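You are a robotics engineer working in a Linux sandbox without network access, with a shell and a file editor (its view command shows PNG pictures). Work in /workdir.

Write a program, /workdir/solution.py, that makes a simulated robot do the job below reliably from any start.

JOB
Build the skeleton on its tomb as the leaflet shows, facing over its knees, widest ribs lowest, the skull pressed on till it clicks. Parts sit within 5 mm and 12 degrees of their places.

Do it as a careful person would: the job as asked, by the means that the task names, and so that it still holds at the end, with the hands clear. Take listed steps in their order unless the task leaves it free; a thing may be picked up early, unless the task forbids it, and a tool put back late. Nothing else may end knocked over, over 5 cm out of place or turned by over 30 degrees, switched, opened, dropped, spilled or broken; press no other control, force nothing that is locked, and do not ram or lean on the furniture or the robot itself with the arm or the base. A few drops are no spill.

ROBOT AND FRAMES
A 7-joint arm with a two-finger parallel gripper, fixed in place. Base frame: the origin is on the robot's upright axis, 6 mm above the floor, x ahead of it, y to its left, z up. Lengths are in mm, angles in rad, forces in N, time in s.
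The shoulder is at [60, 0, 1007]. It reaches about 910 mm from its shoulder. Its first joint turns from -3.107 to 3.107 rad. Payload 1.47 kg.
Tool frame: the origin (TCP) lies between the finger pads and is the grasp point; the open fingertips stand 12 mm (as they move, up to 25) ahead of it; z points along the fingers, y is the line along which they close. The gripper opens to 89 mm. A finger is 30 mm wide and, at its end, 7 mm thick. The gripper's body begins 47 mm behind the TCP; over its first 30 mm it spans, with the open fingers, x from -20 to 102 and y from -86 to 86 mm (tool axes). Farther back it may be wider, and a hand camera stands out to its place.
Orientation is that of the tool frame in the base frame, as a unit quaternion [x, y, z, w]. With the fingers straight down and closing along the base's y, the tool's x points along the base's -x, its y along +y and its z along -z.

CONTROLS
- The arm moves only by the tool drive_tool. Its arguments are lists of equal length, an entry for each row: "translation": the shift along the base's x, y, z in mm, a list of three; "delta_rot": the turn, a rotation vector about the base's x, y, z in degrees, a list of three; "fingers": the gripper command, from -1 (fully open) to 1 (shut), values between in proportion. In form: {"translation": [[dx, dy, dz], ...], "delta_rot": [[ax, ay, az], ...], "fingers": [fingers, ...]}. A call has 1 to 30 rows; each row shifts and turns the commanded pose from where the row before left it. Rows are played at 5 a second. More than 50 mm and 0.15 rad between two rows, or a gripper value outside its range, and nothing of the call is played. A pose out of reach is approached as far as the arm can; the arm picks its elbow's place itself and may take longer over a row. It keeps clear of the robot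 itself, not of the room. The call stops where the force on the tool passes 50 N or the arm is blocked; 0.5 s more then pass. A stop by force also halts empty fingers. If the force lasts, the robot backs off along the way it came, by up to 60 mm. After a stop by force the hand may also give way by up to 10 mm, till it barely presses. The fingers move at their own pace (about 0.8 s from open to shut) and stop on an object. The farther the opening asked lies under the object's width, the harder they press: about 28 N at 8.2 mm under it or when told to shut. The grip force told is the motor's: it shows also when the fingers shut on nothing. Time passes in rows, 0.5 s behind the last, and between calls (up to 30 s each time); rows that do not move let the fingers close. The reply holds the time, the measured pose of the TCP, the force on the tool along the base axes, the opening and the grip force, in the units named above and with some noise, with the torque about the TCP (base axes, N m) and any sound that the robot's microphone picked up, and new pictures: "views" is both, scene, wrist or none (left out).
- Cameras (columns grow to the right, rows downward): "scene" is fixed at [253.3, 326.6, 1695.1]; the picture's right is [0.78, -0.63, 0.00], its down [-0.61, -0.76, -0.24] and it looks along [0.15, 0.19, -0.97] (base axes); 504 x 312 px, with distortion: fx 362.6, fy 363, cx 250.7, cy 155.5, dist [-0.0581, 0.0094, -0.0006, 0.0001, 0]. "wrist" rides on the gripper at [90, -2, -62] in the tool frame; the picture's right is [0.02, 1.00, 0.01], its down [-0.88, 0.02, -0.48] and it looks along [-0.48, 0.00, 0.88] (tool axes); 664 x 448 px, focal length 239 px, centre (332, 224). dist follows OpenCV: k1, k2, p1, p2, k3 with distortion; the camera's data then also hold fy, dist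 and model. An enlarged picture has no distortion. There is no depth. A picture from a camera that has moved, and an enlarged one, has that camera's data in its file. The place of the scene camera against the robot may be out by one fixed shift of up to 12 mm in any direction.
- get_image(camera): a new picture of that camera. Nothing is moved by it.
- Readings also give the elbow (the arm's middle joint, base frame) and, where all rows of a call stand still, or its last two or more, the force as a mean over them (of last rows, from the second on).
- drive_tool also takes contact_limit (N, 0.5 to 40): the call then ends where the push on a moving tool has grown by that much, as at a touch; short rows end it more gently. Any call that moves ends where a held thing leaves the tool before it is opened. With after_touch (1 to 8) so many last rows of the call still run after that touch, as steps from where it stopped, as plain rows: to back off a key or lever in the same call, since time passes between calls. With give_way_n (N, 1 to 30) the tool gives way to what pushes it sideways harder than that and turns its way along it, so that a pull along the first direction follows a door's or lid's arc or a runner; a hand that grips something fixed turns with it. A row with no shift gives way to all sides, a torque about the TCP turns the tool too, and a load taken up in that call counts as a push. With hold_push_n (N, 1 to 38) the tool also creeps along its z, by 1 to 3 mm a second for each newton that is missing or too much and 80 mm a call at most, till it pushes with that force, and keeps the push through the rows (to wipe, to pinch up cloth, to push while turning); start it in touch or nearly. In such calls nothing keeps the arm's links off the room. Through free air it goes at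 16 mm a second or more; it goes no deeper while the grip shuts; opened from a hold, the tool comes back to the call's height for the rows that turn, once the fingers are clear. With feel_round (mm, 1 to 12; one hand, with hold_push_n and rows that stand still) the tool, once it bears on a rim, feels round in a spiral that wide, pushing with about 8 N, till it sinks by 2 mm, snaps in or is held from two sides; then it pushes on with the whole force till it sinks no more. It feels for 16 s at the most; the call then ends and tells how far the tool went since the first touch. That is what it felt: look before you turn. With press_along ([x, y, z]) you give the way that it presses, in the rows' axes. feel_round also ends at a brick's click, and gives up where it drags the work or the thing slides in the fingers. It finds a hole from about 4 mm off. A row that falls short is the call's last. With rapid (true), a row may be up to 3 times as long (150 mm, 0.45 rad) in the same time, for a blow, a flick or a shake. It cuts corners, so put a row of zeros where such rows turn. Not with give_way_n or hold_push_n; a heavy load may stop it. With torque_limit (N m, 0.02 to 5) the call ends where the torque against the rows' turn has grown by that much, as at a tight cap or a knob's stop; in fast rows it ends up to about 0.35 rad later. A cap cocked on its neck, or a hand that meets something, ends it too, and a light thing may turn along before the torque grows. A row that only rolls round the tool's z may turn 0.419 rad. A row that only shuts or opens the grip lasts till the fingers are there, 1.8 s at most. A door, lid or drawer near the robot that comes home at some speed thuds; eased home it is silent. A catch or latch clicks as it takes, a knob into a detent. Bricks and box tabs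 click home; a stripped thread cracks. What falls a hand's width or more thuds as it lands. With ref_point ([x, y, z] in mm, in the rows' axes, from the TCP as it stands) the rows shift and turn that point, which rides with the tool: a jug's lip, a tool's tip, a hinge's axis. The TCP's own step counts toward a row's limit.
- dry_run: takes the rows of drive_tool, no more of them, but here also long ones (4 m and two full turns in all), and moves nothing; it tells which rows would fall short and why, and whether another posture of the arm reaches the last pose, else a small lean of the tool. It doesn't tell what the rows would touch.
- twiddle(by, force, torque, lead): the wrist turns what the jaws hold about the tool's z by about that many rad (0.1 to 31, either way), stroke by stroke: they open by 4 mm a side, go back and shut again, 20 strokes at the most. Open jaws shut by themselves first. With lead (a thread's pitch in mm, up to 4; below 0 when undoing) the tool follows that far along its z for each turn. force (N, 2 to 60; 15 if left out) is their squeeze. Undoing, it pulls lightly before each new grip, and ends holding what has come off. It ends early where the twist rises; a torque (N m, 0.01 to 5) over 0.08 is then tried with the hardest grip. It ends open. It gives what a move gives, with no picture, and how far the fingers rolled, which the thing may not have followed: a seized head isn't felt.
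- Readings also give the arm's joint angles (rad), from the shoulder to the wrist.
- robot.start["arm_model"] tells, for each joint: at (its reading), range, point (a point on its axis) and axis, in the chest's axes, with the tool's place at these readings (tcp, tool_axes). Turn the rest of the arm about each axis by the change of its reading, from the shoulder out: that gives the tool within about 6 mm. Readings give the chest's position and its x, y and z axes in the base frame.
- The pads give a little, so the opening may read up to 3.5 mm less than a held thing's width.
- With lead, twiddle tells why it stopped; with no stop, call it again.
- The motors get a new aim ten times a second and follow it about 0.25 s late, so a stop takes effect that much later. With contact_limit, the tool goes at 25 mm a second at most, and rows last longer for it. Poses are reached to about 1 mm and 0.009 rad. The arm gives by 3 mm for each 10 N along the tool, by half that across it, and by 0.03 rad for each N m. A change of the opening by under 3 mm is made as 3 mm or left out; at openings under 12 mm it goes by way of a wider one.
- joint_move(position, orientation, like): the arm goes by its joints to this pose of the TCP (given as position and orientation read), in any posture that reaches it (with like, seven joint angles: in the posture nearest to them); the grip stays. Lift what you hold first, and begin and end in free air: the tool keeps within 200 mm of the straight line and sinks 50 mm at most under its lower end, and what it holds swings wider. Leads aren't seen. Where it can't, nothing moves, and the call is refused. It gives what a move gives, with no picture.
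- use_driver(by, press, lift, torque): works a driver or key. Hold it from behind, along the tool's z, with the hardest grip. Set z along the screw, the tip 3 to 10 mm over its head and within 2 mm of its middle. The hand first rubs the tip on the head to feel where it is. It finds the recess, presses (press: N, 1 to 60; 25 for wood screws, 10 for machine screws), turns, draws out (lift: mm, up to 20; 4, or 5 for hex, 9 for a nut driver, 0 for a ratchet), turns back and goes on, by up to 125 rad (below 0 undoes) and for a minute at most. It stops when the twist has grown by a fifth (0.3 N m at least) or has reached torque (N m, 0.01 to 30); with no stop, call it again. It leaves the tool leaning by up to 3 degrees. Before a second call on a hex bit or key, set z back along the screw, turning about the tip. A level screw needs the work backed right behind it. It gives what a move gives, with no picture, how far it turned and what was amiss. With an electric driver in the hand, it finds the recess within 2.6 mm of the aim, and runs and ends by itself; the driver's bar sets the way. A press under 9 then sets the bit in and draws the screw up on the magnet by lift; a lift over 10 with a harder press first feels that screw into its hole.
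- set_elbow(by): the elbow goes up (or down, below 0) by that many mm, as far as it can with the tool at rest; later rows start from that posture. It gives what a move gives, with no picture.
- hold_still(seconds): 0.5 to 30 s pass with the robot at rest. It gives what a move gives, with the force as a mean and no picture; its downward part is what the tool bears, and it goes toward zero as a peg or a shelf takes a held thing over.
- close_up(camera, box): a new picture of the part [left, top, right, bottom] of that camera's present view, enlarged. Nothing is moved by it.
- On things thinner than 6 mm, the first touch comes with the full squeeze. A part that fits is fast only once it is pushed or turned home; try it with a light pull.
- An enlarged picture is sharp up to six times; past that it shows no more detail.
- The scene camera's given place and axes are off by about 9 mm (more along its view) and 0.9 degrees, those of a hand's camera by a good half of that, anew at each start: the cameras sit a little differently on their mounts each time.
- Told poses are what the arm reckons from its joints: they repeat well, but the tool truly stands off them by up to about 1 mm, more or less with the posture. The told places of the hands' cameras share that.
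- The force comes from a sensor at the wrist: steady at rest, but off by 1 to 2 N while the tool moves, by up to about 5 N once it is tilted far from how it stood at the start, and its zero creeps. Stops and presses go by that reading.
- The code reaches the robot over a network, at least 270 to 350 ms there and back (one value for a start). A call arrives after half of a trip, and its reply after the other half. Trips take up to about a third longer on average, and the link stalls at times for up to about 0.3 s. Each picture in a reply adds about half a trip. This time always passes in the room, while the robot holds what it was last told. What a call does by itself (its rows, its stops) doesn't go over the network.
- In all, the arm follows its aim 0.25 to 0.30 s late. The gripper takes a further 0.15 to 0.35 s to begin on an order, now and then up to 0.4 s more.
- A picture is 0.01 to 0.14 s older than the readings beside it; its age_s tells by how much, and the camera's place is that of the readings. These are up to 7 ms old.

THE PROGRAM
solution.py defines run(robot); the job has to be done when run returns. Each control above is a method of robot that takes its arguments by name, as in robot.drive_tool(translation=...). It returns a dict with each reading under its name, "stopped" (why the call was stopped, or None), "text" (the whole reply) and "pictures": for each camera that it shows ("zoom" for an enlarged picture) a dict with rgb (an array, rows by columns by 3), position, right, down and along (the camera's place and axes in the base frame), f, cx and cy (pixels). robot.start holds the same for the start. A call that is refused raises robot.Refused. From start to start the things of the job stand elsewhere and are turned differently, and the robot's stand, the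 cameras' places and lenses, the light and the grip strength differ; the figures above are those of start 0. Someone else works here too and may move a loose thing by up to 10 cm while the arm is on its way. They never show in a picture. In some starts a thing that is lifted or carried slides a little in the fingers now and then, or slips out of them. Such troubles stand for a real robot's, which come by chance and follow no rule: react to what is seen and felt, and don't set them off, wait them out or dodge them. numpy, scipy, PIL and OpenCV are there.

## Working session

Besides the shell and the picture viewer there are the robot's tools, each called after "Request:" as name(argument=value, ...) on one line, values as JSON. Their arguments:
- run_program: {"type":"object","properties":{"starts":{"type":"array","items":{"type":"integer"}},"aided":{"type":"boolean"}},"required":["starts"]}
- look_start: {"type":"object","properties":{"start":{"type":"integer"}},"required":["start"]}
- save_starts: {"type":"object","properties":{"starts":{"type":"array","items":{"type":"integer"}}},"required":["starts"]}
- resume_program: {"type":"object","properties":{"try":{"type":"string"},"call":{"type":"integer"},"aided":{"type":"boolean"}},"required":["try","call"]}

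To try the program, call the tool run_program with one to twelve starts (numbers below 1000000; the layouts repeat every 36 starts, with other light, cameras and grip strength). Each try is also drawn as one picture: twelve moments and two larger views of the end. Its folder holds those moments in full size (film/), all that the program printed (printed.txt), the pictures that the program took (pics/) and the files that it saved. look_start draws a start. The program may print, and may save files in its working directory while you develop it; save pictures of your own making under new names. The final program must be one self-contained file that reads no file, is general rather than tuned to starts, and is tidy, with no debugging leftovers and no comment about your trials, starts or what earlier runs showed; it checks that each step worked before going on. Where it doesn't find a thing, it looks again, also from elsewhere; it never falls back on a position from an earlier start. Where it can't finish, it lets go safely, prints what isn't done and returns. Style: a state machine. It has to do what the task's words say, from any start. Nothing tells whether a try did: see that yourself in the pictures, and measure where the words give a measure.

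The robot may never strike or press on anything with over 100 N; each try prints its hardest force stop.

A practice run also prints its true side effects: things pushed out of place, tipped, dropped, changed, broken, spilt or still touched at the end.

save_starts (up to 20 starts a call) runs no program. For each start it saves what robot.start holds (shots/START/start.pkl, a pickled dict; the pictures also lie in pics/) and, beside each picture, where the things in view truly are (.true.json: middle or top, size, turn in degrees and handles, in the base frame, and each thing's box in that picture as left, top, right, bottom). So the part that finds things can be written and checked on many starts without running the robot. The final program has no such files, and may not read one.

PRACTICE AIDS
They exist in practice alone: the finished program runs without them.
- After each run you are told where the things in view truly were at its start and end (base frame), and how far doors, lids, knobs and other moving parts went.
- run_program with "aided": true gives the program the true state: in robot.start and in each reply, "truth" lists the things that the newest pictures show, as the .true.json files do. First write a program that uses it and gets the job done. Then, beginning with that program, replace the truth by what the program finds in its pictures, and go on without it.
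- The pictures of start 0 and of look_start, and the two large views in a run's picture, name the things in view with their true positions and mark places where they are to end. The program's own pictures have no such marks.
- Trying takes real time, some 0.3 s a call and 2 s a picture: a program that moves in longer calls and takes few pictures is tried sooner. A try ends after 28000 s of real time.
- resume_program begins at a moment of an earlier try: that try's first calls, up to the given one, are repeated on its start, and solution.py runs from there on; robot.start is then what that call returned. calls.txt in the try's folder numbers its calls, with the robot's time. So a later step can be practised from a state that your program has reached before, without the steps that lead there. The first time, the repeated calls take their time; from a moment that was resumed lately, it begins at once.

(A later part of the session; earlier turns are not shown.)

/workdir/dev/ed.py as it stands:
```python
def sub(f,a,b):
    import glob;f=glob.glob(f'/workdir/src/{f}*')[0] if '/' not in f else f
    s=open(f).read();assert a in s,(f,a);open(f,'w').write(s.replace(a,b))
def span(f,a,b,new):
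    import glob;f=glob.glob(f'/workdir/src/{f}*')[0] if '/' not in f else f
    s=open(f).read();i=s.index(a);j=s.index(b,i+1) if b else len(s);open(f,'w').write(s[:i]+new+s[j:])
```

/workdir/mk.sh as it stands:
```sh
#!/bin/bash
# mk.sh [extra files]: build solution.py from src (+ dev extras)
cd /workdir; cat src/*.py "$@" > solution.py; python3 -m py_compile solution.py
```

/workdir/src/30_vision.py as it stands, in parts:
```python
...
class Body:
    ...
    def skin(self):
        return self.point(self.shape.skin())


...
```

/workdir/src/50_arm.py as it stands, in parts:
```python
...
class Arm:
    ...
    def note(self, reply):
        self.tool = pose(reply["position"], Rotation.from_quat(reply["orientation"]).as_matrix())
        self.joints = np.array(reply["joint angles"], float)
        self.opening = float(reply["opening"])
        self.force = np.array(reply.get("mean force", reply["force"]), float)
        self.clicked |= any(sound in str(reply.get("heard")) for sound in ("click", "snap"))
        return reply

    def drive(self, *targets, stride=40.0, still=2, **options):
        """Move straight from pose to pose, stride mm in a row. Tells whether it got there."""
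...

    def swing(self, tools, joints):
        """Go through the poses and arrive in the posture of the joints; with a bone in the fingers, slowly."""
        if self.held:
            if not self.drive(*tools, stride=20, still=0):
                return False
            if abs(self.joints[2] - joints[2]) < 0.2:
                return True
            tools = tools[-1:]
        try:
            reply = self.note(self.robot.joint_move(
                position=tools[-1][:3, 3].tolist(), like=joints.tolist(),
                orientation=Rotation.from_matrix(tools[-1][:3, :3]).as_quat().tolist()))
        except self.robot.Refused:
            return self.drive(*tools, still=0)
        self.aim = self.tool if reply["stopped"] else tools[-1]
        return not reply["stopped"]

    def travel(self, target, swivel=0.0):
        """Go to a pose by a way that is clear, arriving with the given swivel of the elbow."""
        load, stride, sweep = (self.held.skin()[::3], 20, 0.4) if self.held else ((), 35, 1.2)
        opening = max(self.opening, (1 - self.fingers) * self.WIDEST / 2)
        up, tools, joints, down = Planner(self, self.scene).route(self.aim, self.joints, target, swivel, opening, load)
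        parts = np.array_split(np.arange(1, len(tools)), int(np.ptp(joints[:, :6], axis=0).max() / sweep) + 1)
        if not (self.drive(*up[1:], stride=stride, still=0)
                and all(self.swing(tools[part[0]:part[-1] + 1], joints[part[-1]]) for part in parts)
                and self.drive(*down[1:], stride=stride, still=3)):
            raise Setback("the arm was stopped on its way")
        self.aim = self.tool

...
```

```bash
cd /workdir/dev && cat > e.py <<'EOF'
from ed import *
span('50','    def swing(self','    def travel(self','''    def move_joints(self, tools, joints):
        """Go by the joints to the last of the poses, in the given posture; failing that, go through the poses."""
        try:
            reply = self.note(self.robot.joint_move(
                position=tools[-1][:3, 3].tolist(), like=joints.tolist(),
                orientation=Rotation.from_matrix(tools[-1][:3, :3]).as_quat().tolist()))
        except self.robot.Refused:
            return self.drive(*tools, still=0)
        self.aim = self.tool if reply["stopped"] else tools[-1]
        return not reply["stopped"]

    def carry_through(self, tools, joints):
        """Go slowly through the poses, then bring the elbow round in steps so small that the tool stays put."""
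        if not self.drive(*tools, stride=20, still=0):
            return False
        postures = np.linspace(self.joints, joints, int(abs(self.joints[2] - joints[2]) / 0.16 + 1.3))
        return all(self.move_joints(tools[-1:], posture) for posture in postures[1:])

''')
sub('50','''        load, stride, sweep = (self.held.skin()[::3], 20, 0.4) if self.held else ((), 35, 1.2)
''','''        load, stride, sweep = (self.held.skin()[::3], 20, 0.4) if self.held else ((), 35, 1.2)
        swing = self.carry_through if self.held else self.move_joints
''')
sub('50','all(self.swing(tools','all(swing(tools')
EOF
python3 e.py && cd .. && ./mk.sh dev/dbg.py && cat dev/lib.py | head -40 && cat src/30_vision.py
```

```text
import glob,pickle,sys,json,time
sys.path.insert(0,'/workdir');sys.path.insert(0,'/workdir/dev')
from mont import mont
import cal0
for _f in sorted(glob.glob('/workdir/src/*.py')): exec(compile(open(_f).read(),_f,'exec'))
np.set_printoptions(precision=2,suppress=True,linewidth=200)
def load_old(run):
    L=pickle.load(open(f'/workdir/runs/{run}/log.pkl','rb'))
    x=cal0.calibrate([l['pic'] for l in L if l['tag'] in('cal','mid')])[0]
    fix=pose(x[3:6],Rotation.from_rotvec(x[:3]/1000).as_matrix())
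    told=lambda p:pose(p['position'],Rotation.from_matrix(np.array([p['right'],p['down'],p['along']]).T).as_matrix())
    M=np.mean([inv(pose(l['p'],l['R']))@told(l['pic']) for l in L if l['tag']=='cal'],0);M[:3,:3]=Rotation.from_matrix(M[:3,:3]).as_matrix()
    V=[]
    for l in L:
        w=l['pic']['rgb'].shape[1]>600;c=told(l['pic'])
        v=View(l['pic'],c@fix if w else c,c@inv(M) if w else pose(l['p'],l['R']),l.get('opening') or 88.8);v.tag=l['tag'];v.truth=l.get('truth');V.append(v)
    return V
def truth(s):
    T={}
    for c in('scene','wrist'):
        for t in json.load(open(f'/workdir/shots/{s}/pics/000_{c}.true.json'))['things']: T[(t['name'],tuple(t['centre']))]=t
    return list(T.values())
def draw(view,bodies,k=1,others=None,text='',crop=False):
    im=cv2.resize(view.rgb[:,:,::-1],None,fx=k,fy=k,interpolation=cv2.INTER_CUBIC).copy();P=[]
    for b in bodies:
        s=outline(b,view,None if others is None else view.depths(others,norm(b.position-view.eye)))
        if not len(s.pixels): continue
        o,t=find_edges(view,s,6);ok=(t*(np.abs(o)<(0.7+0.2*view.f/s.depth)[:,None])).max(1)
        for p,g in zip(s.pixels,ok): cv2.circle(im,tuple(np.round(((p+.5)*k-.5)*8).astype(int)),7,(0,200,0) if g>.5 else (0,0,255),-1,cv2.LINE_AA,3)
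        P.append(s.pixels*k)
    if crop and P:
        P=np.vstack(P);a=np.maximum(P.min(0)-25,0).astype(int);b=(P.max(0)+25).astype(int);im=im[a[1]:b[1],a[0]:b[0]].copy()
    cv2.putText(im,text,(5,15),0,.5,(0,0,255))
    return im
def ortho(view,T,half,res=8,grid=5):
    "picture of the plane z=0 of frame T with a mm grid"
    hx,hy=half if np.ndim(half) else (half,half)
    xs=np.arange(-hx,hx,1/res);ys=np.arange(hy,-hy,-1/res);X,Y=np.meshgrid(xs,ys)
    uv=view.project(apply(T,np.dstack([X,Y,0*X])))[0].astype(np.float32)
    im=cv2.remap(view.rgb[:,:,::-1].copy(),uv,None,cv2.INTER_CUBIC);ov=im.copy()
# ---------------------------------------------------------------- fitting shapes to pictures

class View:
    """A picture of the hand camera, with the poses of the camera and the tool."""

    MIX = np.array([[1 / 3, 1 / 3, 1 / 3], [0.9, 0.0, -0.9], [-0.4, 0.8, -0.4]], np.float32)

    def __init__(self, picture, camera, tool, opening):
        self.rgb = np.ascontiguousarray(picture["rgb"], np.uint8)
        self.f = picture["f"]
        self.centre = np.array([picture["cx"], picture["cy"]]) - 0.5
        self.size = np.array(self.rgb.shape[1::-1])
        self.camera, self.tool, self.opening = camera, tool, opening
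        self.colours = cv2.GaussianBlur(self.rgb.astype(np.float32), (0, 0), 0.7) @ self.MIX.T

    @property
    def eye(self):
        return self.camera[:3, 3]

    @cached_property
    def tints(self):
        return tints(self)

    @cached_property
    def ivory(self):
        return ivory(self)

    @cached_property
    def bare(self):
        return bare_table(self)

    def project(self, points):
        """Pixels and depths of points in the base frame."""
        local = (np.asarray(points, float) - self.eye) @ self.camera[:3, :3]
        depth = np.maximum(local[..., 2], 3.0)
        return self.centre + self.f * local[..., :2] / depth[..., None], depth

    def rays(self, pixels):
        flat = (np.asarray(pixels, float) - self.centre) / self.f
        return unit(np.concatenate([flat, np.ones_like(flat[..., :1])], -1)) @ self.camera[:3, :3].T

    def on_level(self, pixels, z):
        rays = self.rays(pixels)
        return self.eye + rays * (z - self.eye[2]) / np.minimum(rays[..., 2:], -0.05)

    def shows(self, points, margin=3):
        """Which points are inside the picture and not behind a finger."""
        pixels, depth = self.project(points)
        shown = (depth > 10) & (pixels > margin).all(1) & (pixels < self.size - 1 - margin).all(1)
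        to_tool = inv(self.tool)
        eye = apply(to_tool, self.eye)
        way = apply(to_tool, points) - eye + 1e-9
        for low, high in finger_boxes(self.opening):
            one, other = (low - 0.7 - eye) / way, (high + 0.7 - eye) / way
            enters = np.minimum(one, other).max(1)
            shown &= (enters > 1) | (enters > np.maximum(one, other).min(1))
        return shown

    def silhouettes(self, shape, frame):
        """For each solid, its outline as a closed loop of points in the base frame."""
        eye, loops = apply(inv(frame), self.eye), []
        for grazed in shape.grazing_points(eye):
            points = apply(frame, grazed)
            order = cv2.convexHull(self.project(points)[0].astype(np.float32), returnPoints=False)[:, 0]
            loops.append(points[np.r_[order, order[0]]])
        return loops

    def fill(self, loops):
        mask = np.zeros(self.rgb.shape[:2], np.uint8)
        for loop in loops:
            pixels = np.clip(self.project(loop)[0], -2e4, 2e4)
            cv2.fillConvexPoly(mask, np.round(pixels * 8).astype(np.int32), 1, shift=3)
        return mask

    def depths(self, points, typical):
        """A half-size map of the nearest depth of surfaces given as points about 3 mm apart."""
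        nearest = np.full(self.size[::-1] // 2 + 1, 1e4, np.float32)
        pixels, depth = self.project(points)
        inside = (pixels > 0).all(1) & (pixels < self.size - 1).all(1)
        x, y = np.round(pixels[inside] / 2).astype(int).T
        np.minimum.at(nearest, (y, x), depth[inside])
        width = 2 * int(1.15 * self.f / typical) + 1
        return cv2.erode(nearest, np.ones((width, width), np.uint8))


@dataclass(eq=False)
class Body:
    """A shape at a pose and a scale. Its score is the share of its outline found in pictures."""
    shape: Shape
    pose: np.ndarray
    scale: float
    score: float = 0.0

    @property
    def frame(self):
        return self.pose @ np.diag([self.scale] * 3 + [1])

    @property
    def position(self):
        return self.pose[:3, 3]

    @property
    def middle(self):
        return self.point(self.shape.skin().mean(0))

    def at(self, new_pose):
        return Body(self.shape, new_pose, self.scale, self.score)

    def point(self, local):
        return apply(self.frame, local)

    def skin(self):
        return self.point(self.shape.skin())


@dataclass
class Outline:
    """Samples along the edges that a body should show in a view."""
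    points: np.ndarray
    pixels: np.ndarray
    depth: np.ndarray
    normals: np.ndarray
    dark: np.ndarray
    weight: np.ndarray
    line: np.ndarray


def pick(image, pixels):
    x, y = np.round(pixels).astype(int).T
    return image[np.clip(y, 0, image.shape[0] - 1), np.clip(x, 0, image.shape[1] - 1)]


def outline(body, view, hidden=None, spacing=4.0):
    frame = body.frame
    loops = view.silhouettes(body.shape, frame)
    eye = apply(inv(frame), view.eye)
    lines = [(k, loop, False, 1.0) for k, loop in enumerate(loops) if body.shape.solids[k].traced]
    for k, rim in enumerate(body.shape.rims, len(loops)):
        if rim.faces_eye(eye):
            lines.append((k, apply(frame, rim.points), rim.dark, rim.weight))
    columns = [(np.zeros((0, 3)), np.zeros((0, 2)), np.zeros(0, bool), np.zeros(0), np.zeros(0, int))]
    for k, line, dark, weight in lines:
        pixels, depth = view.project(line)
        steps = np.diff(pixels, axis=0)
        run = np.r_[0, np.cumsum(norm(steps, axis=1) + 1e-9)]
        count = int(np.clip(run[-1] / spacing, 12 if dark else 2, 800))
        place = np.interp((np.arange(count) + 0.5) * run[-1] / count, run, np.arange(len(run)))
        i, part = place.astype(int), place % 1
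        part = part / depth[i + 1] / (part / depth[i + 1] + (1 - part) / depth[i])
        columns.append((line[i] + part[:, None] * (line[i + 1] - line[i]), unit(steps[i])[:, ::-1] * (-1, 1),
                        np.full(count, dark), np.full(count, weight), np.full(count, k)))
    points, normals, dark, weight, line = (np.concatenate(column) for column in zip(*columns))
    pixels, depth = view.project(points)
    keep = view.shows(points)
    keep &= (line >= len(loops)) | (pick(view.fill(loops), pixels - 2.0 * normals) == 0)
    if hidden is not None:
        keep &= pick(hidden, pixels / 2) > depth - 5
    return Outline(*(column[keep] for column in (points, pixels, depth, normals, dark, weight, line)))


def find_edges(view, samples, reach, count=3):
    """The strongest edges across each sample: their offsets (px) and how much each is trusted."""
    steps = np.arange(-reach - 2, reach + 3, dtype=np.float32)
    tangents = samples.normals[:, ::-1] * (1, -1)
    profile = 0
    for side in (-1.5, 0.0, 1.5):
        grid = (samples.pixels + side * tangents)[:, None] + steps[:, None] * samples.normals[:, None]
        profile = profile + cv2.remap(view.colours, grid.astype(np.float32), None, cv2.INTER_CUBIC,
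                                      borderMode=cv2.BORDER_REPLICATE) / 3
    slope = (profile[:, 2:] - profile[:, :-2]) / 2
    strength = np.where(samples.dark[:, None], np.maximum(slope[..., 0], -0.6 * slope[..., 0]), norm(slope, axis=2))
    before, middle, after = strength[:, :-2], strength[:, 1:-1], strength[:, 2:]
    floor = ndimage.grey_opening(strength, size=(1, 9), mode="nearest")[:, 1:-1]
    peaks = np.where((middle >= before) & (middle > after), middle - floor, 0)
    offsets = steps[2:-2] + np.clip(0.5 * (after - before) / np.maximum(2 * middle - before - after, 1e-6), -1, 1)
    best = np.argsort(-peaks, axis=1)[:, :count]
    peaks, offsets = np.take_along_axis(peaks, best, 1), np.take_along_axis(offsets, best, 1)
    return offsets, np.clip((peaks - 0.7) / 1.6, 0, 1) * np.sqrt(peaks / (peaks[:, :1] + 1e-6))


def agreement(body, views, masks):
    """The share of a body's outline that lies on edges in the views."""
    found = total = 0.0
    for view, hidden in zip(views, masks):
        samples = outline(body, view, hidden)
        if len(samples.pixels):
            offsets, trust = find_edges(view, samples, 6)
            near = np.abs(offsets) < (0.7 + 0.2 * view.f / samples.depth)[:, None]
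            found += samples.weight @ (trust * near).max(1)
            total += samples.weight.sum()
    return found / max(total, 60.0)


def fit(body, views, spread, reach, others=None, axes=np.eye(3), pivot=None):
    """Move a body till its outline lies on the edges in the views.

    spread tells how far it may be off: three shifts and three turns (about pivot, along axes)
    and the scale. Edges are first sought within reach (mm). others are points on things that may hide it."""
    spread = np.r_[spread[:3], np.radians(spread[3:6]), spread[6]]
    masks = [None if others is None else view.depths(others, norm(body.position - view.eye)) for view in views]
    pivot = body.position if pivot is None else pivot
    start, state = body, np.zeros(7)
    for window in (reach, reach * 0.6, reach * 0.3, reach * 0.15, 0.0, 0.0):
        columns = []
        for view, hidden in zip(views, masks):
            samples = outline(body, view, hidden)
            if len(samples.pixels) < 5:
                continue
            grain = samples.depth / view.f
            offsets, trust = find_edges(view, samples, int(np.clip(max(window, 0.5) / np.median(grain), 3, 60)))
            slant = -(samples.normals * (samples.pixels - view.centre)).sum(1) / view.f
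            across = np.c_[samples.normals, slant] @ view.camera[:3, :3].T
            lever = samples.points - pivot - axes @ (state * spread)[:3]
            rows = np.c_[across @ axes, np.cross(lever, across) @ axes,
                         (across * (samples.points - body.position)).sum(1)]
            columns.append((rows * spread, offsets * grain[:, None], trust, samples.weight, grain))
        if not columns:
            return Body(start.shape, start.pose, start.scale)
        rows, offsets, trust, weight, grain = (np.concatenate(column) for column in zip(*columns))
        weight = weight * min(1.0, 60 * len(columns) / weight.sum()) / (0.06 + 0.3 * grain + 0.05 * window) ** 2
        step = np.zeros(7)
        for share in (0.7, 0.5, 0.35, 0.25, 0.18, 0.12):
            width = (share * window + 0.12 + 0.7 * grain)[:, None]
            belief = trust / (1 + ((offsets - (rows @ step)[:, None]) / width) ** 2) ** 2
            chosen = np.take_along_axis(offsets, belief.argmax(1)[:, None], 1)[:, 0]
            weighted = rows.T * (weight * belief.max(1))
            step = np.linalg.solve(weighted @ rows + np.eye(7), weighted @ chosen - state)
        state += step
        change = state * spread
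        motion = pose(pivot + axes @ change[:3], Rotation.from_rotvec(axes @ change[3:6]).as_matrix()) @ pose(-pivot)
        body = Body(start.shape, motion @ start.pose, start.scale * (1 + change[6]))
    body.score = agreement(body, views, masks)
    return body
```

```bash
cd /workdir && cat src/35_search.py
```

```text
# ---------------------------------------------------------------- finding things in pictures

def camera_correction(views):
    """How the camera truly sits against its told pose: the pose that makes the lines of
    sight to the same features in different views meet."""
    sift = cv2.SIFT_create(1500, contrastThreshold=0.02, enable_precise_upscale=True)
    found = [sift.detectAndCompute(cv2.cvtColor(view.rgb, cv2.COLOR_RGB2GRAY), None) for view in views]
    rays = [view.rays([key.pt for key in keys]) @ view.camera[:3, :3] for view, (keys, _) in zip(views, found)]
    cameras, sights, blur = [], [], []
    for i, j in itertools.combinations(range(len(views)), 2):
        for best, second in cv2.BFMatcher().knnMatch(found[i][1], found[j][1], k=2):
            if best.distance < 0.72 * second.distance and norm(views[i].eye - views[j].eye) > 30:
                cameras.append((views[i].camera, views[j].camera))
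                sights.append((rays[i][best.queryIdx], rays[j][best.trainIdx]))
                blur.append(np.hypot(found[i][0][best.queryIdx].size, found[j][0][best.trainIdx].size))
    cameras, sights = np.array(cameras), np.array(sights)
    weight = 1 / (0.4 + 40 * np.array(blur) / views[0].f)

    def correction(state):
        return pose(state[3:], Rotation.from_rotvec(state[:3] / 1000).as_matrix())

    def misses(state):
        """In mrad."""
        true = cameras @ correction(state)
        ways = np.einsum("nkij,nkj->nki", true[..., :3, :3], sights)
        normals = np.cross(np.diff(true[..., :3, 3], axis=1), ways)
        return 1000 * (normals[:, 0] * ways[:, 1]).sum(1) / norm(normals, axis=(1, 2))

    state = np.zeros(6)
    for limit, softness in ((40, 6), (10, 2), (4, 0.6)):
        kept = np.abs(misses(state)) < limit
        state = least_squares(lambda s: np.r_[(misses(s) * weight)[kept], s / 100], state,
                              loss="cauchy", f_scale=softness).x
    return correction(state)


def tints(view):
    """Brightness, yellowness and redness of each pixel, as logarithms against the table, which
    is the bluest large surface. Not a number where the fingers are."""
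    logs = np.log(cv2.GaussianBlur(view.rgb.astype(np.float32), (0, 0), 0.9) + 4)
    result = logs @ np.array([[1 / 3, 1 / 3, 1 / 3], [0.5, 0.5, -1], [1, -1, 0]], np.float32).T
    fingers = Shape([block(box_corners(*box)) for box in finger_boxes(view.opening)])
    result[cv2.dilate(view.fill(view.silhouettes(fingers, view.tool)), np.ones((9, 9), np.uint8)) > 0] = np.nan
    sample = result[::3, ::3].reshape(-1, 3)
    sample = sample[(sample[:, 0] > np.nanpercentile(sample[:, 0], 80) - 0.9) & (sample[:, 0] < np.log(240))]
    return result - np.median(sample[sample[:, 1] < np.percentile(sample[:, 1], 10) + 0.045], axis=0)


def ramp(values, low, high):
    return np.clip((values - low) / (high - low), 0, 1)


def ivory(view):
    """How much each pixel looks like bone, from 0 to 1: yellowish or, in glare, brighter than the table near it."""
    bright, yellow, red = np.moveaxis(view.tints, 2, 0)
    coarse = cv2.resize(np.nan_to_num(bright), None, fx=60 / view.f, fy=60 / view.f, interpolation=cv2.INTER_AREA)
    around = cv2.resize(ndimage.percentile_filter(coarse, 75, 15), bright.shape[::-1])
    glare = ramp(view.rgb.max(2), 165.0, 195.0) * ramp(bright - around, 0.05, 0.12)
    return (np.maximum(ramp(yellow, 0.04, 0.11), glare) * ramp(red, 0.19, 0.13)
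            * ramp(bright, -1.1, -0.7)).astype(np.float32)


def bare_table(view):
    """The pixels that show the table: smooth patches of its colour, not dark throughout."""
    tint = np.nan_to_num(view.tints, nan=-3.0)
    bright, yellow, red = np.moveaxis(cv2.blur(tint, (3, 3)), 2, 0)
    smooth = np.hypot(*np.gradient(bright)) < 0.045
    patches, _ = ndimage.label(smooth & (np.abs(yellow) < 0.035) & (np.abs(red) < 0.035))
    lit = np.bincount(patches[bright > -0.3], minlength=patches.max() + 1) > 300
    return (lit[patches] & (patches > 0)).astype(np.float32)


class Chart:
    """A square grid on a level, onto which pictures are laid."""

    def __init__(self, middle, half, grain):
        self.middle, self.grain = np.array(middle, float), grain
        self.half = int(half / grain)
        self.size = 2 * self.half + 1
        self.grid = self.points(np.dstack(np.meshgrid(*[np.arange(self.size)] * 2)))

    def points(self, cells):
        flat = (np.asarray(cells, float) - self.half) * self.grain
        return self.middle + np.concatenate([flat, np.zeros_like(flat[..., :1])], -1)

    def cells(self, points):
        return (np.asarray(points) - self.middle)[..., :2] / self.grain + self.half

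    def lay(self, view, image, above=0.0):
        pixels = view.project(self.grid + above * UP)[0].astype(np.float32)
        return cv2.remap(image, pixels, None, cv2.INTER_LINEAR, borderValue=(np.nan,) * 3)

    def peak(self, values):
        return self.grid[np.unravel_index(values.argmax(), values.shape)]

    def hull(self, points):
        """The cells inside the convex hull of the points."""
        corners = cv2.convexHull(np.round(self.cells(points)).astype(np.int32))
        return cv2.fillConvexPoly(np.zeros((self.size, self.size), np.uint8), corners, 1) > 0

    def distances(self, points):
        """For each cell, how far it is from the nearest of the points, seen from above."""
        empty = np.ones((self.size, self.size), bool)
        x, y = np.clip(np.round(self.cells(points)), 0, self.size - 1).astype(int).T
        empty[y, x] = False
        return ndimage.distance_transform_edt(empty) * self.grain + (0 if len(x) else np.inf)


def known_mean(layers):
    """The mean over the layers that hold a number; a cell that few of them know counts less."""
    return np.nansum(layers, 0) / np.maximum(np.isfinite(layers).sum(0), len(layers) / 2).astype(np.float32)


def table_level(views, middle):
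    """The height at which the views agree best about the table's outline."""
    chart = Chart(middle, 450, 4.0)
    floors = [ramp(view.tints[..., 1], 0.1, 0.3) for view in views]

    def discord(above):
        layers = np.array([chart.lay(view, floor, above) for view, floor in zip(views, floors)])
        mean = known_mean(layers)
        rim = ndimage.distance_transform_edt(~ndimage.binary_opening(mean < 0.02, iterations=4)) < 10
        return np.nansum((layers - mean)[:, rim] ** 2) / rim.sum()

    return middle[2] + min(np.arange(-40.0, 41.0, 4.0), key=discord)


def find_box(shape, wooden, views, middle, scales):
    """Find the tomb or the holder by the rectangle of its top; middle is a point on the table."""
    chart = Chart(middle, 450, 2.5)
    half = shape.solids[0].centres.max(0)[:2] / chart.grain
    features, guesses = [view.tints for view in views], []
    for scale in scales:
        layers = np.array([chart.lay(view, tint, TOP * scale) for view, tint in zip(views, features)])
        slope = (np.gradient(layers, axis=2) + 1j * np.gradient(layers, axis=1)) ** 2
        edges = known_mean(slope.sum(3) * (np.abs(slope).sum(3) + 0.03 ** 2) ** -1)
        wood = known_mean(ramp(layers[..., 2], 0.05, 0.15))
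        maps = np.dstack([edges.real, edges.imag, wood if wooden else 1 - wood]).astype(np.float32)
        x, y = np.round(half * scale).astype(int)
        for yaw in range(0, 180, 4):
            warp = cv2.getRotationMatrix2D((chart.half, chart.half), yaw, 1.0)
            turned = cv2.warpAffine(maps, warp, maps.shape[:2])
            across = turned[..., :2] @ heading(2 * yaw)[:2].astype(np.float32)
            ends = np.sqrt(np.maximum(cv2.blur(across, (2, 2 * y)), 0))
            sides = np.sqrt(np.maximum(cv2.blur(-across, (2 * x, 2)), 0))
            score = sum(np.roll(ends, way * x, 1) + np.roll(sides, way * y, 0) for way in (1, -1))
            score *= cv2.blur(turned[..., 2], (2 * x, 2 * y))
            _, best, _, cell = cv2.minMaxLoc(score)
            place = chart.points(cv2.invertAffineTransform(warp) @ (*cell, 1))
            guesses.append(Body(shape, standing(place, yaw), scale, best))
    fits = [fit(guess.at(guess.pose @ turn("z", back)), views, (4, 4, 5, 0, 0, 4, 0.03), 6.0)
            for guess in distinct(guesses, 3, 15, 20) for back in (0, 180)]
    return max(fits, key=lambda body: body.score)


def distinct(bodies, count, apart, angle):
    """The bodies with the best scores, leaving out those that lie much like a better one."""
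    kept = []
    for body in sorted(bodies, key=lambda body: -body.score):
        if not any(alike(body.pose, other.pose, apart, angle) for other in kept):
            kept.append(body)
        if len(kept) == count:
            break
    return kept


def resting(body, attitude, spot):
    """The pose of a body that rests, in an attitude, on a spot."""
    points = body.at(attitude).skin()
    return pose(spot - (*points[:, :2].mean(0), points[:, 2].min())) @ attitude


def coverage(body, views):
    """The share of a body's image that has the colour of bone."""
    points = body.skin()[::3]
    shares = np.concatenate([pick(view.ivory, view.project(points[view.shows(points)])[0]) for view in views])
    return np.nansum(shares) / max(np.isfinite(shares).sum(), 1)


def likeness(body, views, chart, layers, slack):
    """Slide a body over the charted views by up to slack cells, to where bone colour fills it best."""
    size = chart.size - 2 * slack
    score = 0

    def paint(view, loops):
        mask = np.zeros((size, size), np.uint8)
        for loop in loops:
            cast = view.eye + (loop - view.eye) * (chart.middle[2] - view.eye[2]) / (loop[:, 2:] - view.eye[2])
            cv2.fillConvexPoly(mask, cv2.convexHull(np.round(chart.cells(cast) - slack).astype(np.int32)), 1)
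        return mask

    frame = body.frame
    for view, layer in zip(views, layers):
        eye = apply(inv(frame), view.eye)
        whole = paint(view, [apply(frame, points) for points in body.shape.grazing_points(eye)])
        dark = paint(view, [apply(frame, rim.points) for rim in body.shape.rims if rim.painted and rim.faces_eye(eye)])
        round_it = cv2.dilate(whole, np.ones((7, 7), np.uint8)) - whole
        pattern = (whole > dark) / max(whole.sum() - dark.sum(), 1) - (round_it + 2.0 * dark) / (round_it + 2 * dark).sum()
        score = score + cv2.matchTemplate(layer, pattern.astype(np.float32), cv2.TM_CCORR) / len(views)
    _, best, _, cell = cv2.minMaxLoc(score)
    return Body(body.shape, shift(*(np.array(cell) - slack) * chart.grain) @ body.pose, body.scale, best)


def recognise(kind, views, spot, scale, fallen, others):
    """The best fit of a kind of bone that lies on the level of a spot, near it."""
    chart = Chart(spot + 8 * UP, 100, 1.0)
    layers = []
    for view in views:
        pixels, depth = view.project(chart.grid.reshape(-1, 3))
        taken = pick(view.depths(others, np.median(depth)), pixels / 2) < depth + 3
        layers.append(np.nan_to_num(chart.lay(view, view.ivory), nan=0.3))
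        layers[-1].flat[taken] = 0.3
    bone = Body(kind, np.eye(4), scale)
    guesses = [likeness(bone.at(resting(bone, attitude, spot)), views, chart, layers, 36)
               for attitude in kind.attitudes(fallen)]
    guesses = [likeness(guess.at(turn_about(guess.middle, yaw * UP) @ guess.pose), views, chart, layers, 3)
               for guess in distinct(guesses, 10 if fallen else 5, 6, 20) for yaw in (-5, 0, 5)]
    guesses = distinct(guesses, 10 if fallen else 5, 6, 20)
    spread = (4, 4, 2, 15, 15, 15, 0) if fallen else (4, 4, 0.1, 0, 0, 15, 0)
    fits = [fit(guess, views, spread, 5.0, others, pivot=guess.middle)
            for guess in guesses if guess.score > max(0.15, guesses[0].score - 0.15)]
    if not fits:
        return Body(kind, guesses[0].pose, scale)
    best = max(fits, key=lambda body: body.score)
    best = fit(best, views, spread, 2.0, others, pivot=best.middle)
    best.score *= ramp(likeness(best, views, chart, layers, 1).score, *((0.45, 0.7) if kind is VERTEBRA else (0.05, 0.3)))
    return best
```

Request:
run_program(starts=[2,4,8])

```text
start 2: the program ran to its end; ended at 1852 s after 1019 calls; force stops 0; side effects: none; picture: runs/026_start2/film.png
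truly, at the start (base frame, mm): stone tomb middle [643.0, 305.0, 822.0], turned 115.0 degrees; pelvis middle [322.0, 293.0, 740.0], turned -85.0 degrees; vertebra middle [378.0, 208.0, 736.0], turned -139.0 degrees; vertebra middle [484.0, 290.0, 736.0], turned 13.0 degrees; wide rib ring middle [481.0, 104.0, 737.0], turned -108.0 degrees; middle rib ring middle [553.0, 173.0, 737.0], turned 52.0 degrees; narrow rib ring middle [423.0, 180.0, 737.0], turned 141.0 degrees; shoulder bone middle [706.0, 233.0, 737.0], turned -156.0 degrees; skeleton leg middle [307.0, 410.0, 776.0], turned -31.0 degrees; skeleton arm middle [365.0, 468.0, 829.0], turned -31.0 degrees; skeleton leg middle [349.0, 385.0, 776.0], turned -31.0 degrees; skeleton arm middle [388.0, 507.0, 829.0], turned -31.0 degrees; skull middle [411.0, 334.0, 754.0], turned -155.0 degrees; limb holder middle [368.0, 466.0, 766.0], turned -31.0 degrees; pumpkin knob middle [337.0, 606.0, 745.0], turned 147.0 degrees
truly, at the end (base frame, mm): stone tomb middle [643.0, 305.0, 822.0], turned 115.0 degrees; pelvis middle [630.0, 299.0, 813.0], turned -65.0 degrees; wide rib ring middle [643.0, 306.0, 853.0], turned 115.0 degrees; middle rib ring middle [642.0, 305.0, 867.0], turned 115.0 degrees; narrow rib ring middle [640.0, 304.0, 882.0], turned 115.0 degrees; shoulder bone middle [630.0, 299.0, 896.0], turned -65.0 degrees; skeleton leg middle [696.0, 306.0, 776.0], turned 115.0 degrees; skeleton arm middle [656.0, 245.0, 926.0], turned -65.0 degrees; skeleton leg middle [678.0, 346.0, 776.0], turned 115.0 degrees; skeleton arm middle [468.0, 292.0, 737.0], turned -119.0 degrees; skull middle [633.0, 300.0, 927.0], turned 115.0 degrees; skeleton leaflet middle [709.0, 526.0, 860.0], turned -52.0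 degrees; limb holder middle [368.0, 465.0, 766.0], turned -31.0 degrees
CARRY: the arm was stopped on its way
CARRY: the arm was stopped on its way
NUDGE: there is no way to take the arm
NUDGE: there is no way to take the arm
NUDGE: there is no way to take the arm
NUDGE: there is no way to take the arm
Not done: arm

start 4: the program ran to its end; ended at 1021 s after 510 calls; force stops 0; side effects: none; picture: runs/026_start4/film.png
truly, at the start (base frame, mm): stone tomb middle [538.0, 410.0, 825.0], turned -133.0 degrees; pelvis middle [430.0, 385.0, 742.0], turned 145.0 degrees; vertebra middle [668.0, 336.0, 737.0], turned -43.0 degrees; vertebra middle [440.0, 516.0, 737.0], turned -163.0 degrees; wide rib ring middle [384.0, 321.0, 739.0], turned 132.0 degrees; middle rib ring middle [439.0, 216.0, 739.0], turned -120.0 degrees; narrow rib ring middle [274.0, 495.0, 739.0], turned 106.0 degrees; shoulder bone middle [474.0, 295.0, 739.0], turned -49.0 degrees; skeleton leg middle [336.0, 574.0, 778.0], turned -52.0 degrees; skeleton arm middle [413.0, 607.0, 832.0], turned -52.0 degrees; skeleton leg middle [367.0, 534.0, 778.0], turned -52.0 degrees; skeleton arm middle [449.0, 636.0, 832.0], turned -52.0 degrees; skull middle [221.0, 596.0, 756.0], turned 143.0 degrees; limb holder middle [415.0, 604.0, 768.0], turned -52.0 degrees
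truly, at the end (base frame, mm): stone tomb middle [538.0, 410.0, 825.0], turned -133.0 degrees; pelvis middle [549.0, 400.0, 816.0], turned -134.0 degrees; vertebra middle [549.0, 399.0, 832.0], turned -44.0 degrees; wide rib ring middle [538.0, 410.0, 856.0], turned -134.0 degrees; middle rib ring middle [539.0, 409.0, 871.0], turned -133.0 degrees; narrow rib ring middle [540.0, 408.0, 885.0], turned -134.0 degrees; shoulder bone middle [549.0, 400.0, 900.0], turned 46.0 degrees; skeleton leg middle [488.0, 428.0, 779.0], turned -133.0 degrees; skeleton arm middle [590.0, 442.0, 933.0], turned 46.0 degrees; skeleton leg middle [518.0, 460.0, 779.0], turned -133.0 degrees; skeleton arm middle [508.0, 358.0, 933.0], turned -134.0 degrees; skull middle [547.0, 402.0, 932.0], turned -134.0 degrees; limb holder middle [415.0, 604.0, 768.0], turned -52.0 degrees; pumpkin knob middle [366.0, 735.0, 746.0], turned 98.0 degrees; skeleton leaflet middle [705.0, 638.0, 872.0], turned -41.0 degrees; battery candle middle [289.0, 827.0, 767.0], turned -175.0 degrees
GRIP: the fingers did not close on the wide ribs
All bones are on the tomb and the skull has clicked.

start 8: the program ran to its end; ended at 1038 s after 537 calls; force stops 0; side effects: none; picture: runs/026_start8/film.png
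truly, at the start (base frame, mm): stone tomb middle [351.0, 459.0, 834.0], turned -135.0 degrees; pelvis middle [432.0, 181.0, 758.0], turned 113.0 degrees; vertebra middle [476.0, 225.0, 754.0], turned 11.0 degrees; vertebra middle [447.0, 245.0, 754.0], turned -65.0 degrees; wide rib ring middle [314.0, 246.0, 755.0], turned 67.0 degrees; middle rib ring middle [403.0, 318.0, 755.0], turned -14.0 degrees; narrow rib ring middle [186.0, 410.0, 755.0], turned -136.0 degrees; shoulder bone middle [501.0, 413.0, 755.0], turned 55.0 degrees; skeleton leg middle [237.0, 524.0, 791.0], turned -20.0 degrees; skeleton arm middle [280.0, 587.0, 840.0], turned -20.0 degrees; skeleton leg middle [281.0, 509.0, 791.0], turned -20.0 degrees; skeleton arm middle [295.0, 627.0, 840.0], turned -20.0 degrees; skull middle [99.0, 565.0, 771.0], turned -17.0 degrees; limb holder middle [284.0, 585.0, 782.0], turned -20.0 degrees; pumpkin knob middle [213.0, 635.0, 763.0], turned 122.0 degrees; battery candle middle [144.0, 720.0, 783.0], turned 90.0 degrees
truly, at the end (base frame, mm): stone tomb middle [373.0, 437.0, 834.0], turned -134.0 degrees; pelvis middle [382.0, 428.0, 825.0], turned -134.0 degrees; vertebra middle [383.0, 428.0, 840.0], turned -134.0 degrees; vertebra middle [383.0, 428.0, 851.0], turned 136.0 degrees; wide rib ring middle [373.0, 438.0, 862.0], turned -134.0 degrees; middle rib ring middle [374.0, 437.0, 876.0], turned -134.0 degrees; narrow rib ring middle [375.0, 436.0, 889.0], turned -134.0 degrees; shoulder bone middle [383.0, 428.0, 902.0], turned 46.0 degrees; skeleton leg middle [354.0, 483.0, 792.0], turned -134.0 degrees; skeleton arm middle [420.0, 466.0, 933.0], turned 45.0 degrees; skeleton leg middle [327.0, 454.0, 792.0], turned -134.0 degrees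; skeleton arm middle [345.0, 390.0, 933.0], turned -134.0 degrees; skull middle [380.0, 430.0, 932.0], turned -135.0 degrees; skeleton leaflet middle [585.0, 642.0, 877.0], turned -35.0 degrees
truly, parts that move: light switch rocker turns from -7 (shut) to 7 (open) degrees: 7 at the start, 7 to 7 on the way, 7 at the end
APPROACH: the pelvis is no longer as it was
All bones are on the tomb and the skull has clicked.
```

```bash
cd /workdir; for s in 2 4 8; do echo == $s; grep -n -E 'thud|STOP|!!|KEY' runs/026_start$s/log.txt | cut -c1-220; done; grep -n -B14 -A12 'STOP' runs/026_start2/log.txt | cut -c1-230 | head -120
```

```text
== 2
342:   KEY c442 stopped in row 3 : the force on the tool changed by as much as was asked; the commanded pose now lies on the row's line, as far along as the tool got
352:   KEY c456 heard : snap
362:   STOP stopped in row 21: the held thing left the tool; the commanded pose is now the measured one
363:   KEY c471 stopped in row 21 : the held thing left the tool; the commanded pose is now the measured one
366:  !! Setback('the arm was stopped on its way')
423:   KEY c564 stopped in row 9 : the force on the tool changed by as much as was asked; the commanded pose now lies on the row's line, as far along as the tool got
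485:   KEY c692 stopped in row 7 : the force on the tool changed by as much as was asked; the commanded pose now lies on the row's line, as far along as the tool got
522:   STOP stopped in row 5: the held thing left the tool; the commanded pose is now the measured one
523:   KEY c764 stopped in row 5 : the held thing left the tool; the commanded pose is now the measured one
526:  !! Setback('the arm was stopped on its way')
605:  !! Setback('there is no way to take the arm')
622:  !! Setback('there is no way to take the arm')
638:  !! Setback('there is no way to take the arm')
655:  !! Setback('there is no way to take the arm')
== 4
167:  !! Setback('the fingers did not close on the wide ribs')
265:   KEY c370 stopped in row 13 : the force on the tool changed by as much as was asked; the commanded pose now lies on the row's line, as far along as the tool got
304:   KEY c410 stopped in row 3 : the force on the tool changed by as much as was asked; the commanded pose now lies on the row's line, as far along as the tool got
314:   KEY c428 heard : snap
== 8
111:  !! Setback('the pelvis is no longer as it was')
369:   KEY c459 heard : snap
348-[838s c446] CHOOSE step 10
349-[838s c446] PRESS step 10
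350-     travel [634. 301. 994.] -> [630. 299. 999.] lean 0 () want [ 0.48  0.65  0.    1.04 -0.    1.45 -0.  ] got [ 0.49  0.64 -0.01  1.05  0.01  1.45 -0.01] c449
351-   drive True err [0.1 0.2 2.4] F [-0.1 -0.1  4.3] op 0.0
352-   KEY c456 heard : snap
353-[860s c458] CHOOSE step 10
354-   plan arm w 10.5 mid [ 0.   0.  13.9] lean 3/1 sw 0.0/0.0 aside 15 to 10 cost 1.21 x [-1.  0.  0.]
355-[860s c458] APPROACH step 10
356-     travel [ 630.  298. 1008.] -> [405. 498. 905.] lean 3 (0.0,) want [ 0.95  0.51  0.    1.52  0.06  1.11 -1.69] got [ 0.9   0.52  0.05  1.52  0.03  1.11 -1.67] c461
357-   fit#126 measure_loose arm 0.98 d [ 0.3 -0.3  0.1] r [ 0.1  0.  -0. ] 
358-[868s c462] GRIP step 10
359-   drive True err [-0.3 -0.6 -0.4] F [ 0.5 -0.1  0.5] op 20.8
360-   drive True err [-0.2 -0.4 -0.2] F [0.6 0.1 0.6] op 10.1
361-[884s c469] CARRY step 10
362:   STOP stopped in row 21: the held thing left the tool; the commanded pose is now the measured one
363-   KEY c471 stopped in row 21 : the held thing left the tool; the commanded pose is now the measured one
364-   drive False err [-37.7  24.1  -0. ] F [0.3 0.  0.5] op 0.0
365-     travel [403. 499. 870.] -> [595. 377. 978.] lean 1 (0.0,) want [ 0.62  0.71  0.    1.01 -0.01  1.44  1.74] got [ 1.09  0.63 -0.44  1.43  0.28  1.15  0.72] c471
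366-  !! Setback('the arm was stopped on its way')
367-[890s c471] RECOVER step 10
368-   drive True err [0. 0. 0.] F [0.4 0.1 0.5] op 0.0
369-   drive True err [0. 0. 0.] F [0.4 0.1 0.6] op 30.0
370-[897s c474] SURVEY step 10
371-     travel [507. 434. 936.] -> [ 544.  281. 1042.] lean 30 () want [ 0.53 -0.08  0.    2.11 -0.    0.58 -0.  ] got [ 0.61 -0.08 -0.08  2.12 -0.01  0.57  0.01] c477
372-     travel [ 544.  281. 1042.] -> [ 596.   67. 1042.] lean 30 () want [ 0.12 -0.14  0.    2.19 -0.    0.57 -0.  ] got [ 0.13 -0.14 -0.01  2.19 -0.01  0.57  0.  ] c481
373-     travel [ 595.   67. 1042.] -> [ 446.  104. 1042.] lean 10 () want [ 0.36 -0.28  0.    2.13 -0.18  1.29  1.54] got [ 0.36 -0.28  0.    2.13 -0.18  1.29  1.54] c485
374-     travel [ 447.  104. 1042.] -> [ 412.  229. 1042.] lean 0 () want [ 0.58 -0.2   0.    2.04 -0.    1.3   2.09] got [ 0.55 -0.2   0.03  2.04  0.01  1.3   2.09] c489
--
508-     travel [ 214.  713. 1010.] -> [ 391.  281. 1020.] lean 30 () want [ 0.7  -0.5   0.    2.56 -0.    0.55  0.01] got [ 0.69 -0.5   0.01  2.56  0.    0.56  0.  ] c742
509-     travel [ 391.  281. 1020.] -> [ 704.  100. 1020.] lean 30 () want [-0.02  0.57  0.    1.2   0.53  1.35 -1.58] got [-0.06  0.57  0.05  1.2   0.5   1.34 -1.56] c747
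510-     travel [ 704.  100. 1020.] -> [ 131.  396. 1043.] lean 10 () want [ 1.39 -0.4   0.    2.26 -0.    1.1   0.  ] got [ 1.35 -0.4   0.04  2.27  0.01  1.1  -0.01] c752
511-   spot [429.1 311.  730. ] arm 0.98 [480.4 347.3 738.1] yaw 160 lean 90
512-   cpu 7.9
513-[1387s c753] CHOOSE step 10
514-   plan arm w 13.0 mid [ 0.   0.  21.8] lean 4/4 sw -0.7/0.0 aside 15 to None cost 18.80 x [0.2 0.  1. ]
515-[1387s c753] APPROACH step 10
516-     travel [ 131.  396. 1042.] -> [433. 332. 812.] lean 4 (-0.7,) want [ 1.43  0.4  -0.7   2.13  0.3   0.69  2.65] got [ 1.33  0.37 -0.6   2.14  0.23  0.68  2.69] c756
517-   fit#171 measure_loose arm 0.95 d [-0.1 -0.4  0. ] r [0.1 0.1 0. ] 
518-[1400s c757] GRIP step 10
519-   drive True err [ 0.4  0.6 -0.2] F [ 1.4 -0.8  0.6] op 23.5
520-   drive True err [ 0.3  0.6 -0.1] F [ 1.3 -0.9  0.5] op 12.8
521-[1408s c760] CARRY step 10
522:   STOP stopped in row 5: the held thing left the tool; the commanded pose is now the measured one
523-   KEY c764 stopped in row 5 : the held thing left the tool; the commanded pose is now the measured one
524-   drive False err [0.1 5.3 0.7] F [ 1.3 -0.9  0.6] op 0.0
525-     travel [436. 331. 777.] -> [436. 312. 773.] lean 4 (0.0,) want [ 0.71  0.36  0.    2.2  -0.11  0.55  1.35] got [ 0.93  0.33 -0.22  2.17  0.03  0.64  1.65] c764
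526-  !! Setback('the arm was stopped on its way')
527-[1416s c764] RECOVER step 10
528-   drive True err [ 0.  -0.3 -0.2] F [ 1.3 -0.7  0.5] op 0.0
529-   drive True err [ 0.  -0.3 -0.2] F [ 1.3 -0.7  0.4] op 30.0
530-[1422s c767] SURVEY step 10
531-     travel [434. 319. 839.] -> [ 475.  376. 1042.] lean 30 () want [ 0.74 -0.08  0.    2.11 -0.    0.58 -0.  ] got [ 0.87 -0.08 -0.13  2.11 -0.02  0.58  0.02] c770
532-     travel [ 475.  376. 1042.] -> [ 570.  177. 1042.] lean 30 () want [ 0.33 -0.14  0.    2.19 -0.    0.57 -0.  ] got [ 0.33 -0.14  0.01  2.18  0.    0.58 -0.  ] c774
533-     travel [ 570.  177. 1042.] -> [ 416.  182. 1042.] lean 10 () want [ 0.57 -0.28  0.    2.13 -0.18  1.29  1.54] got [ 0.52 -0.28  0.04  2.13 -0.17  1.29  1.53] c778
534-     travel [ 416.  183. 1042.] -> [ 356.  298. 1042.] lean 0 () want [ 0.79 -0.2   0.    2.04 -0.    1.3   2.09] got [ 0.79 -0.2   0.    2.04 -0.    1.3   2.09] c782
```

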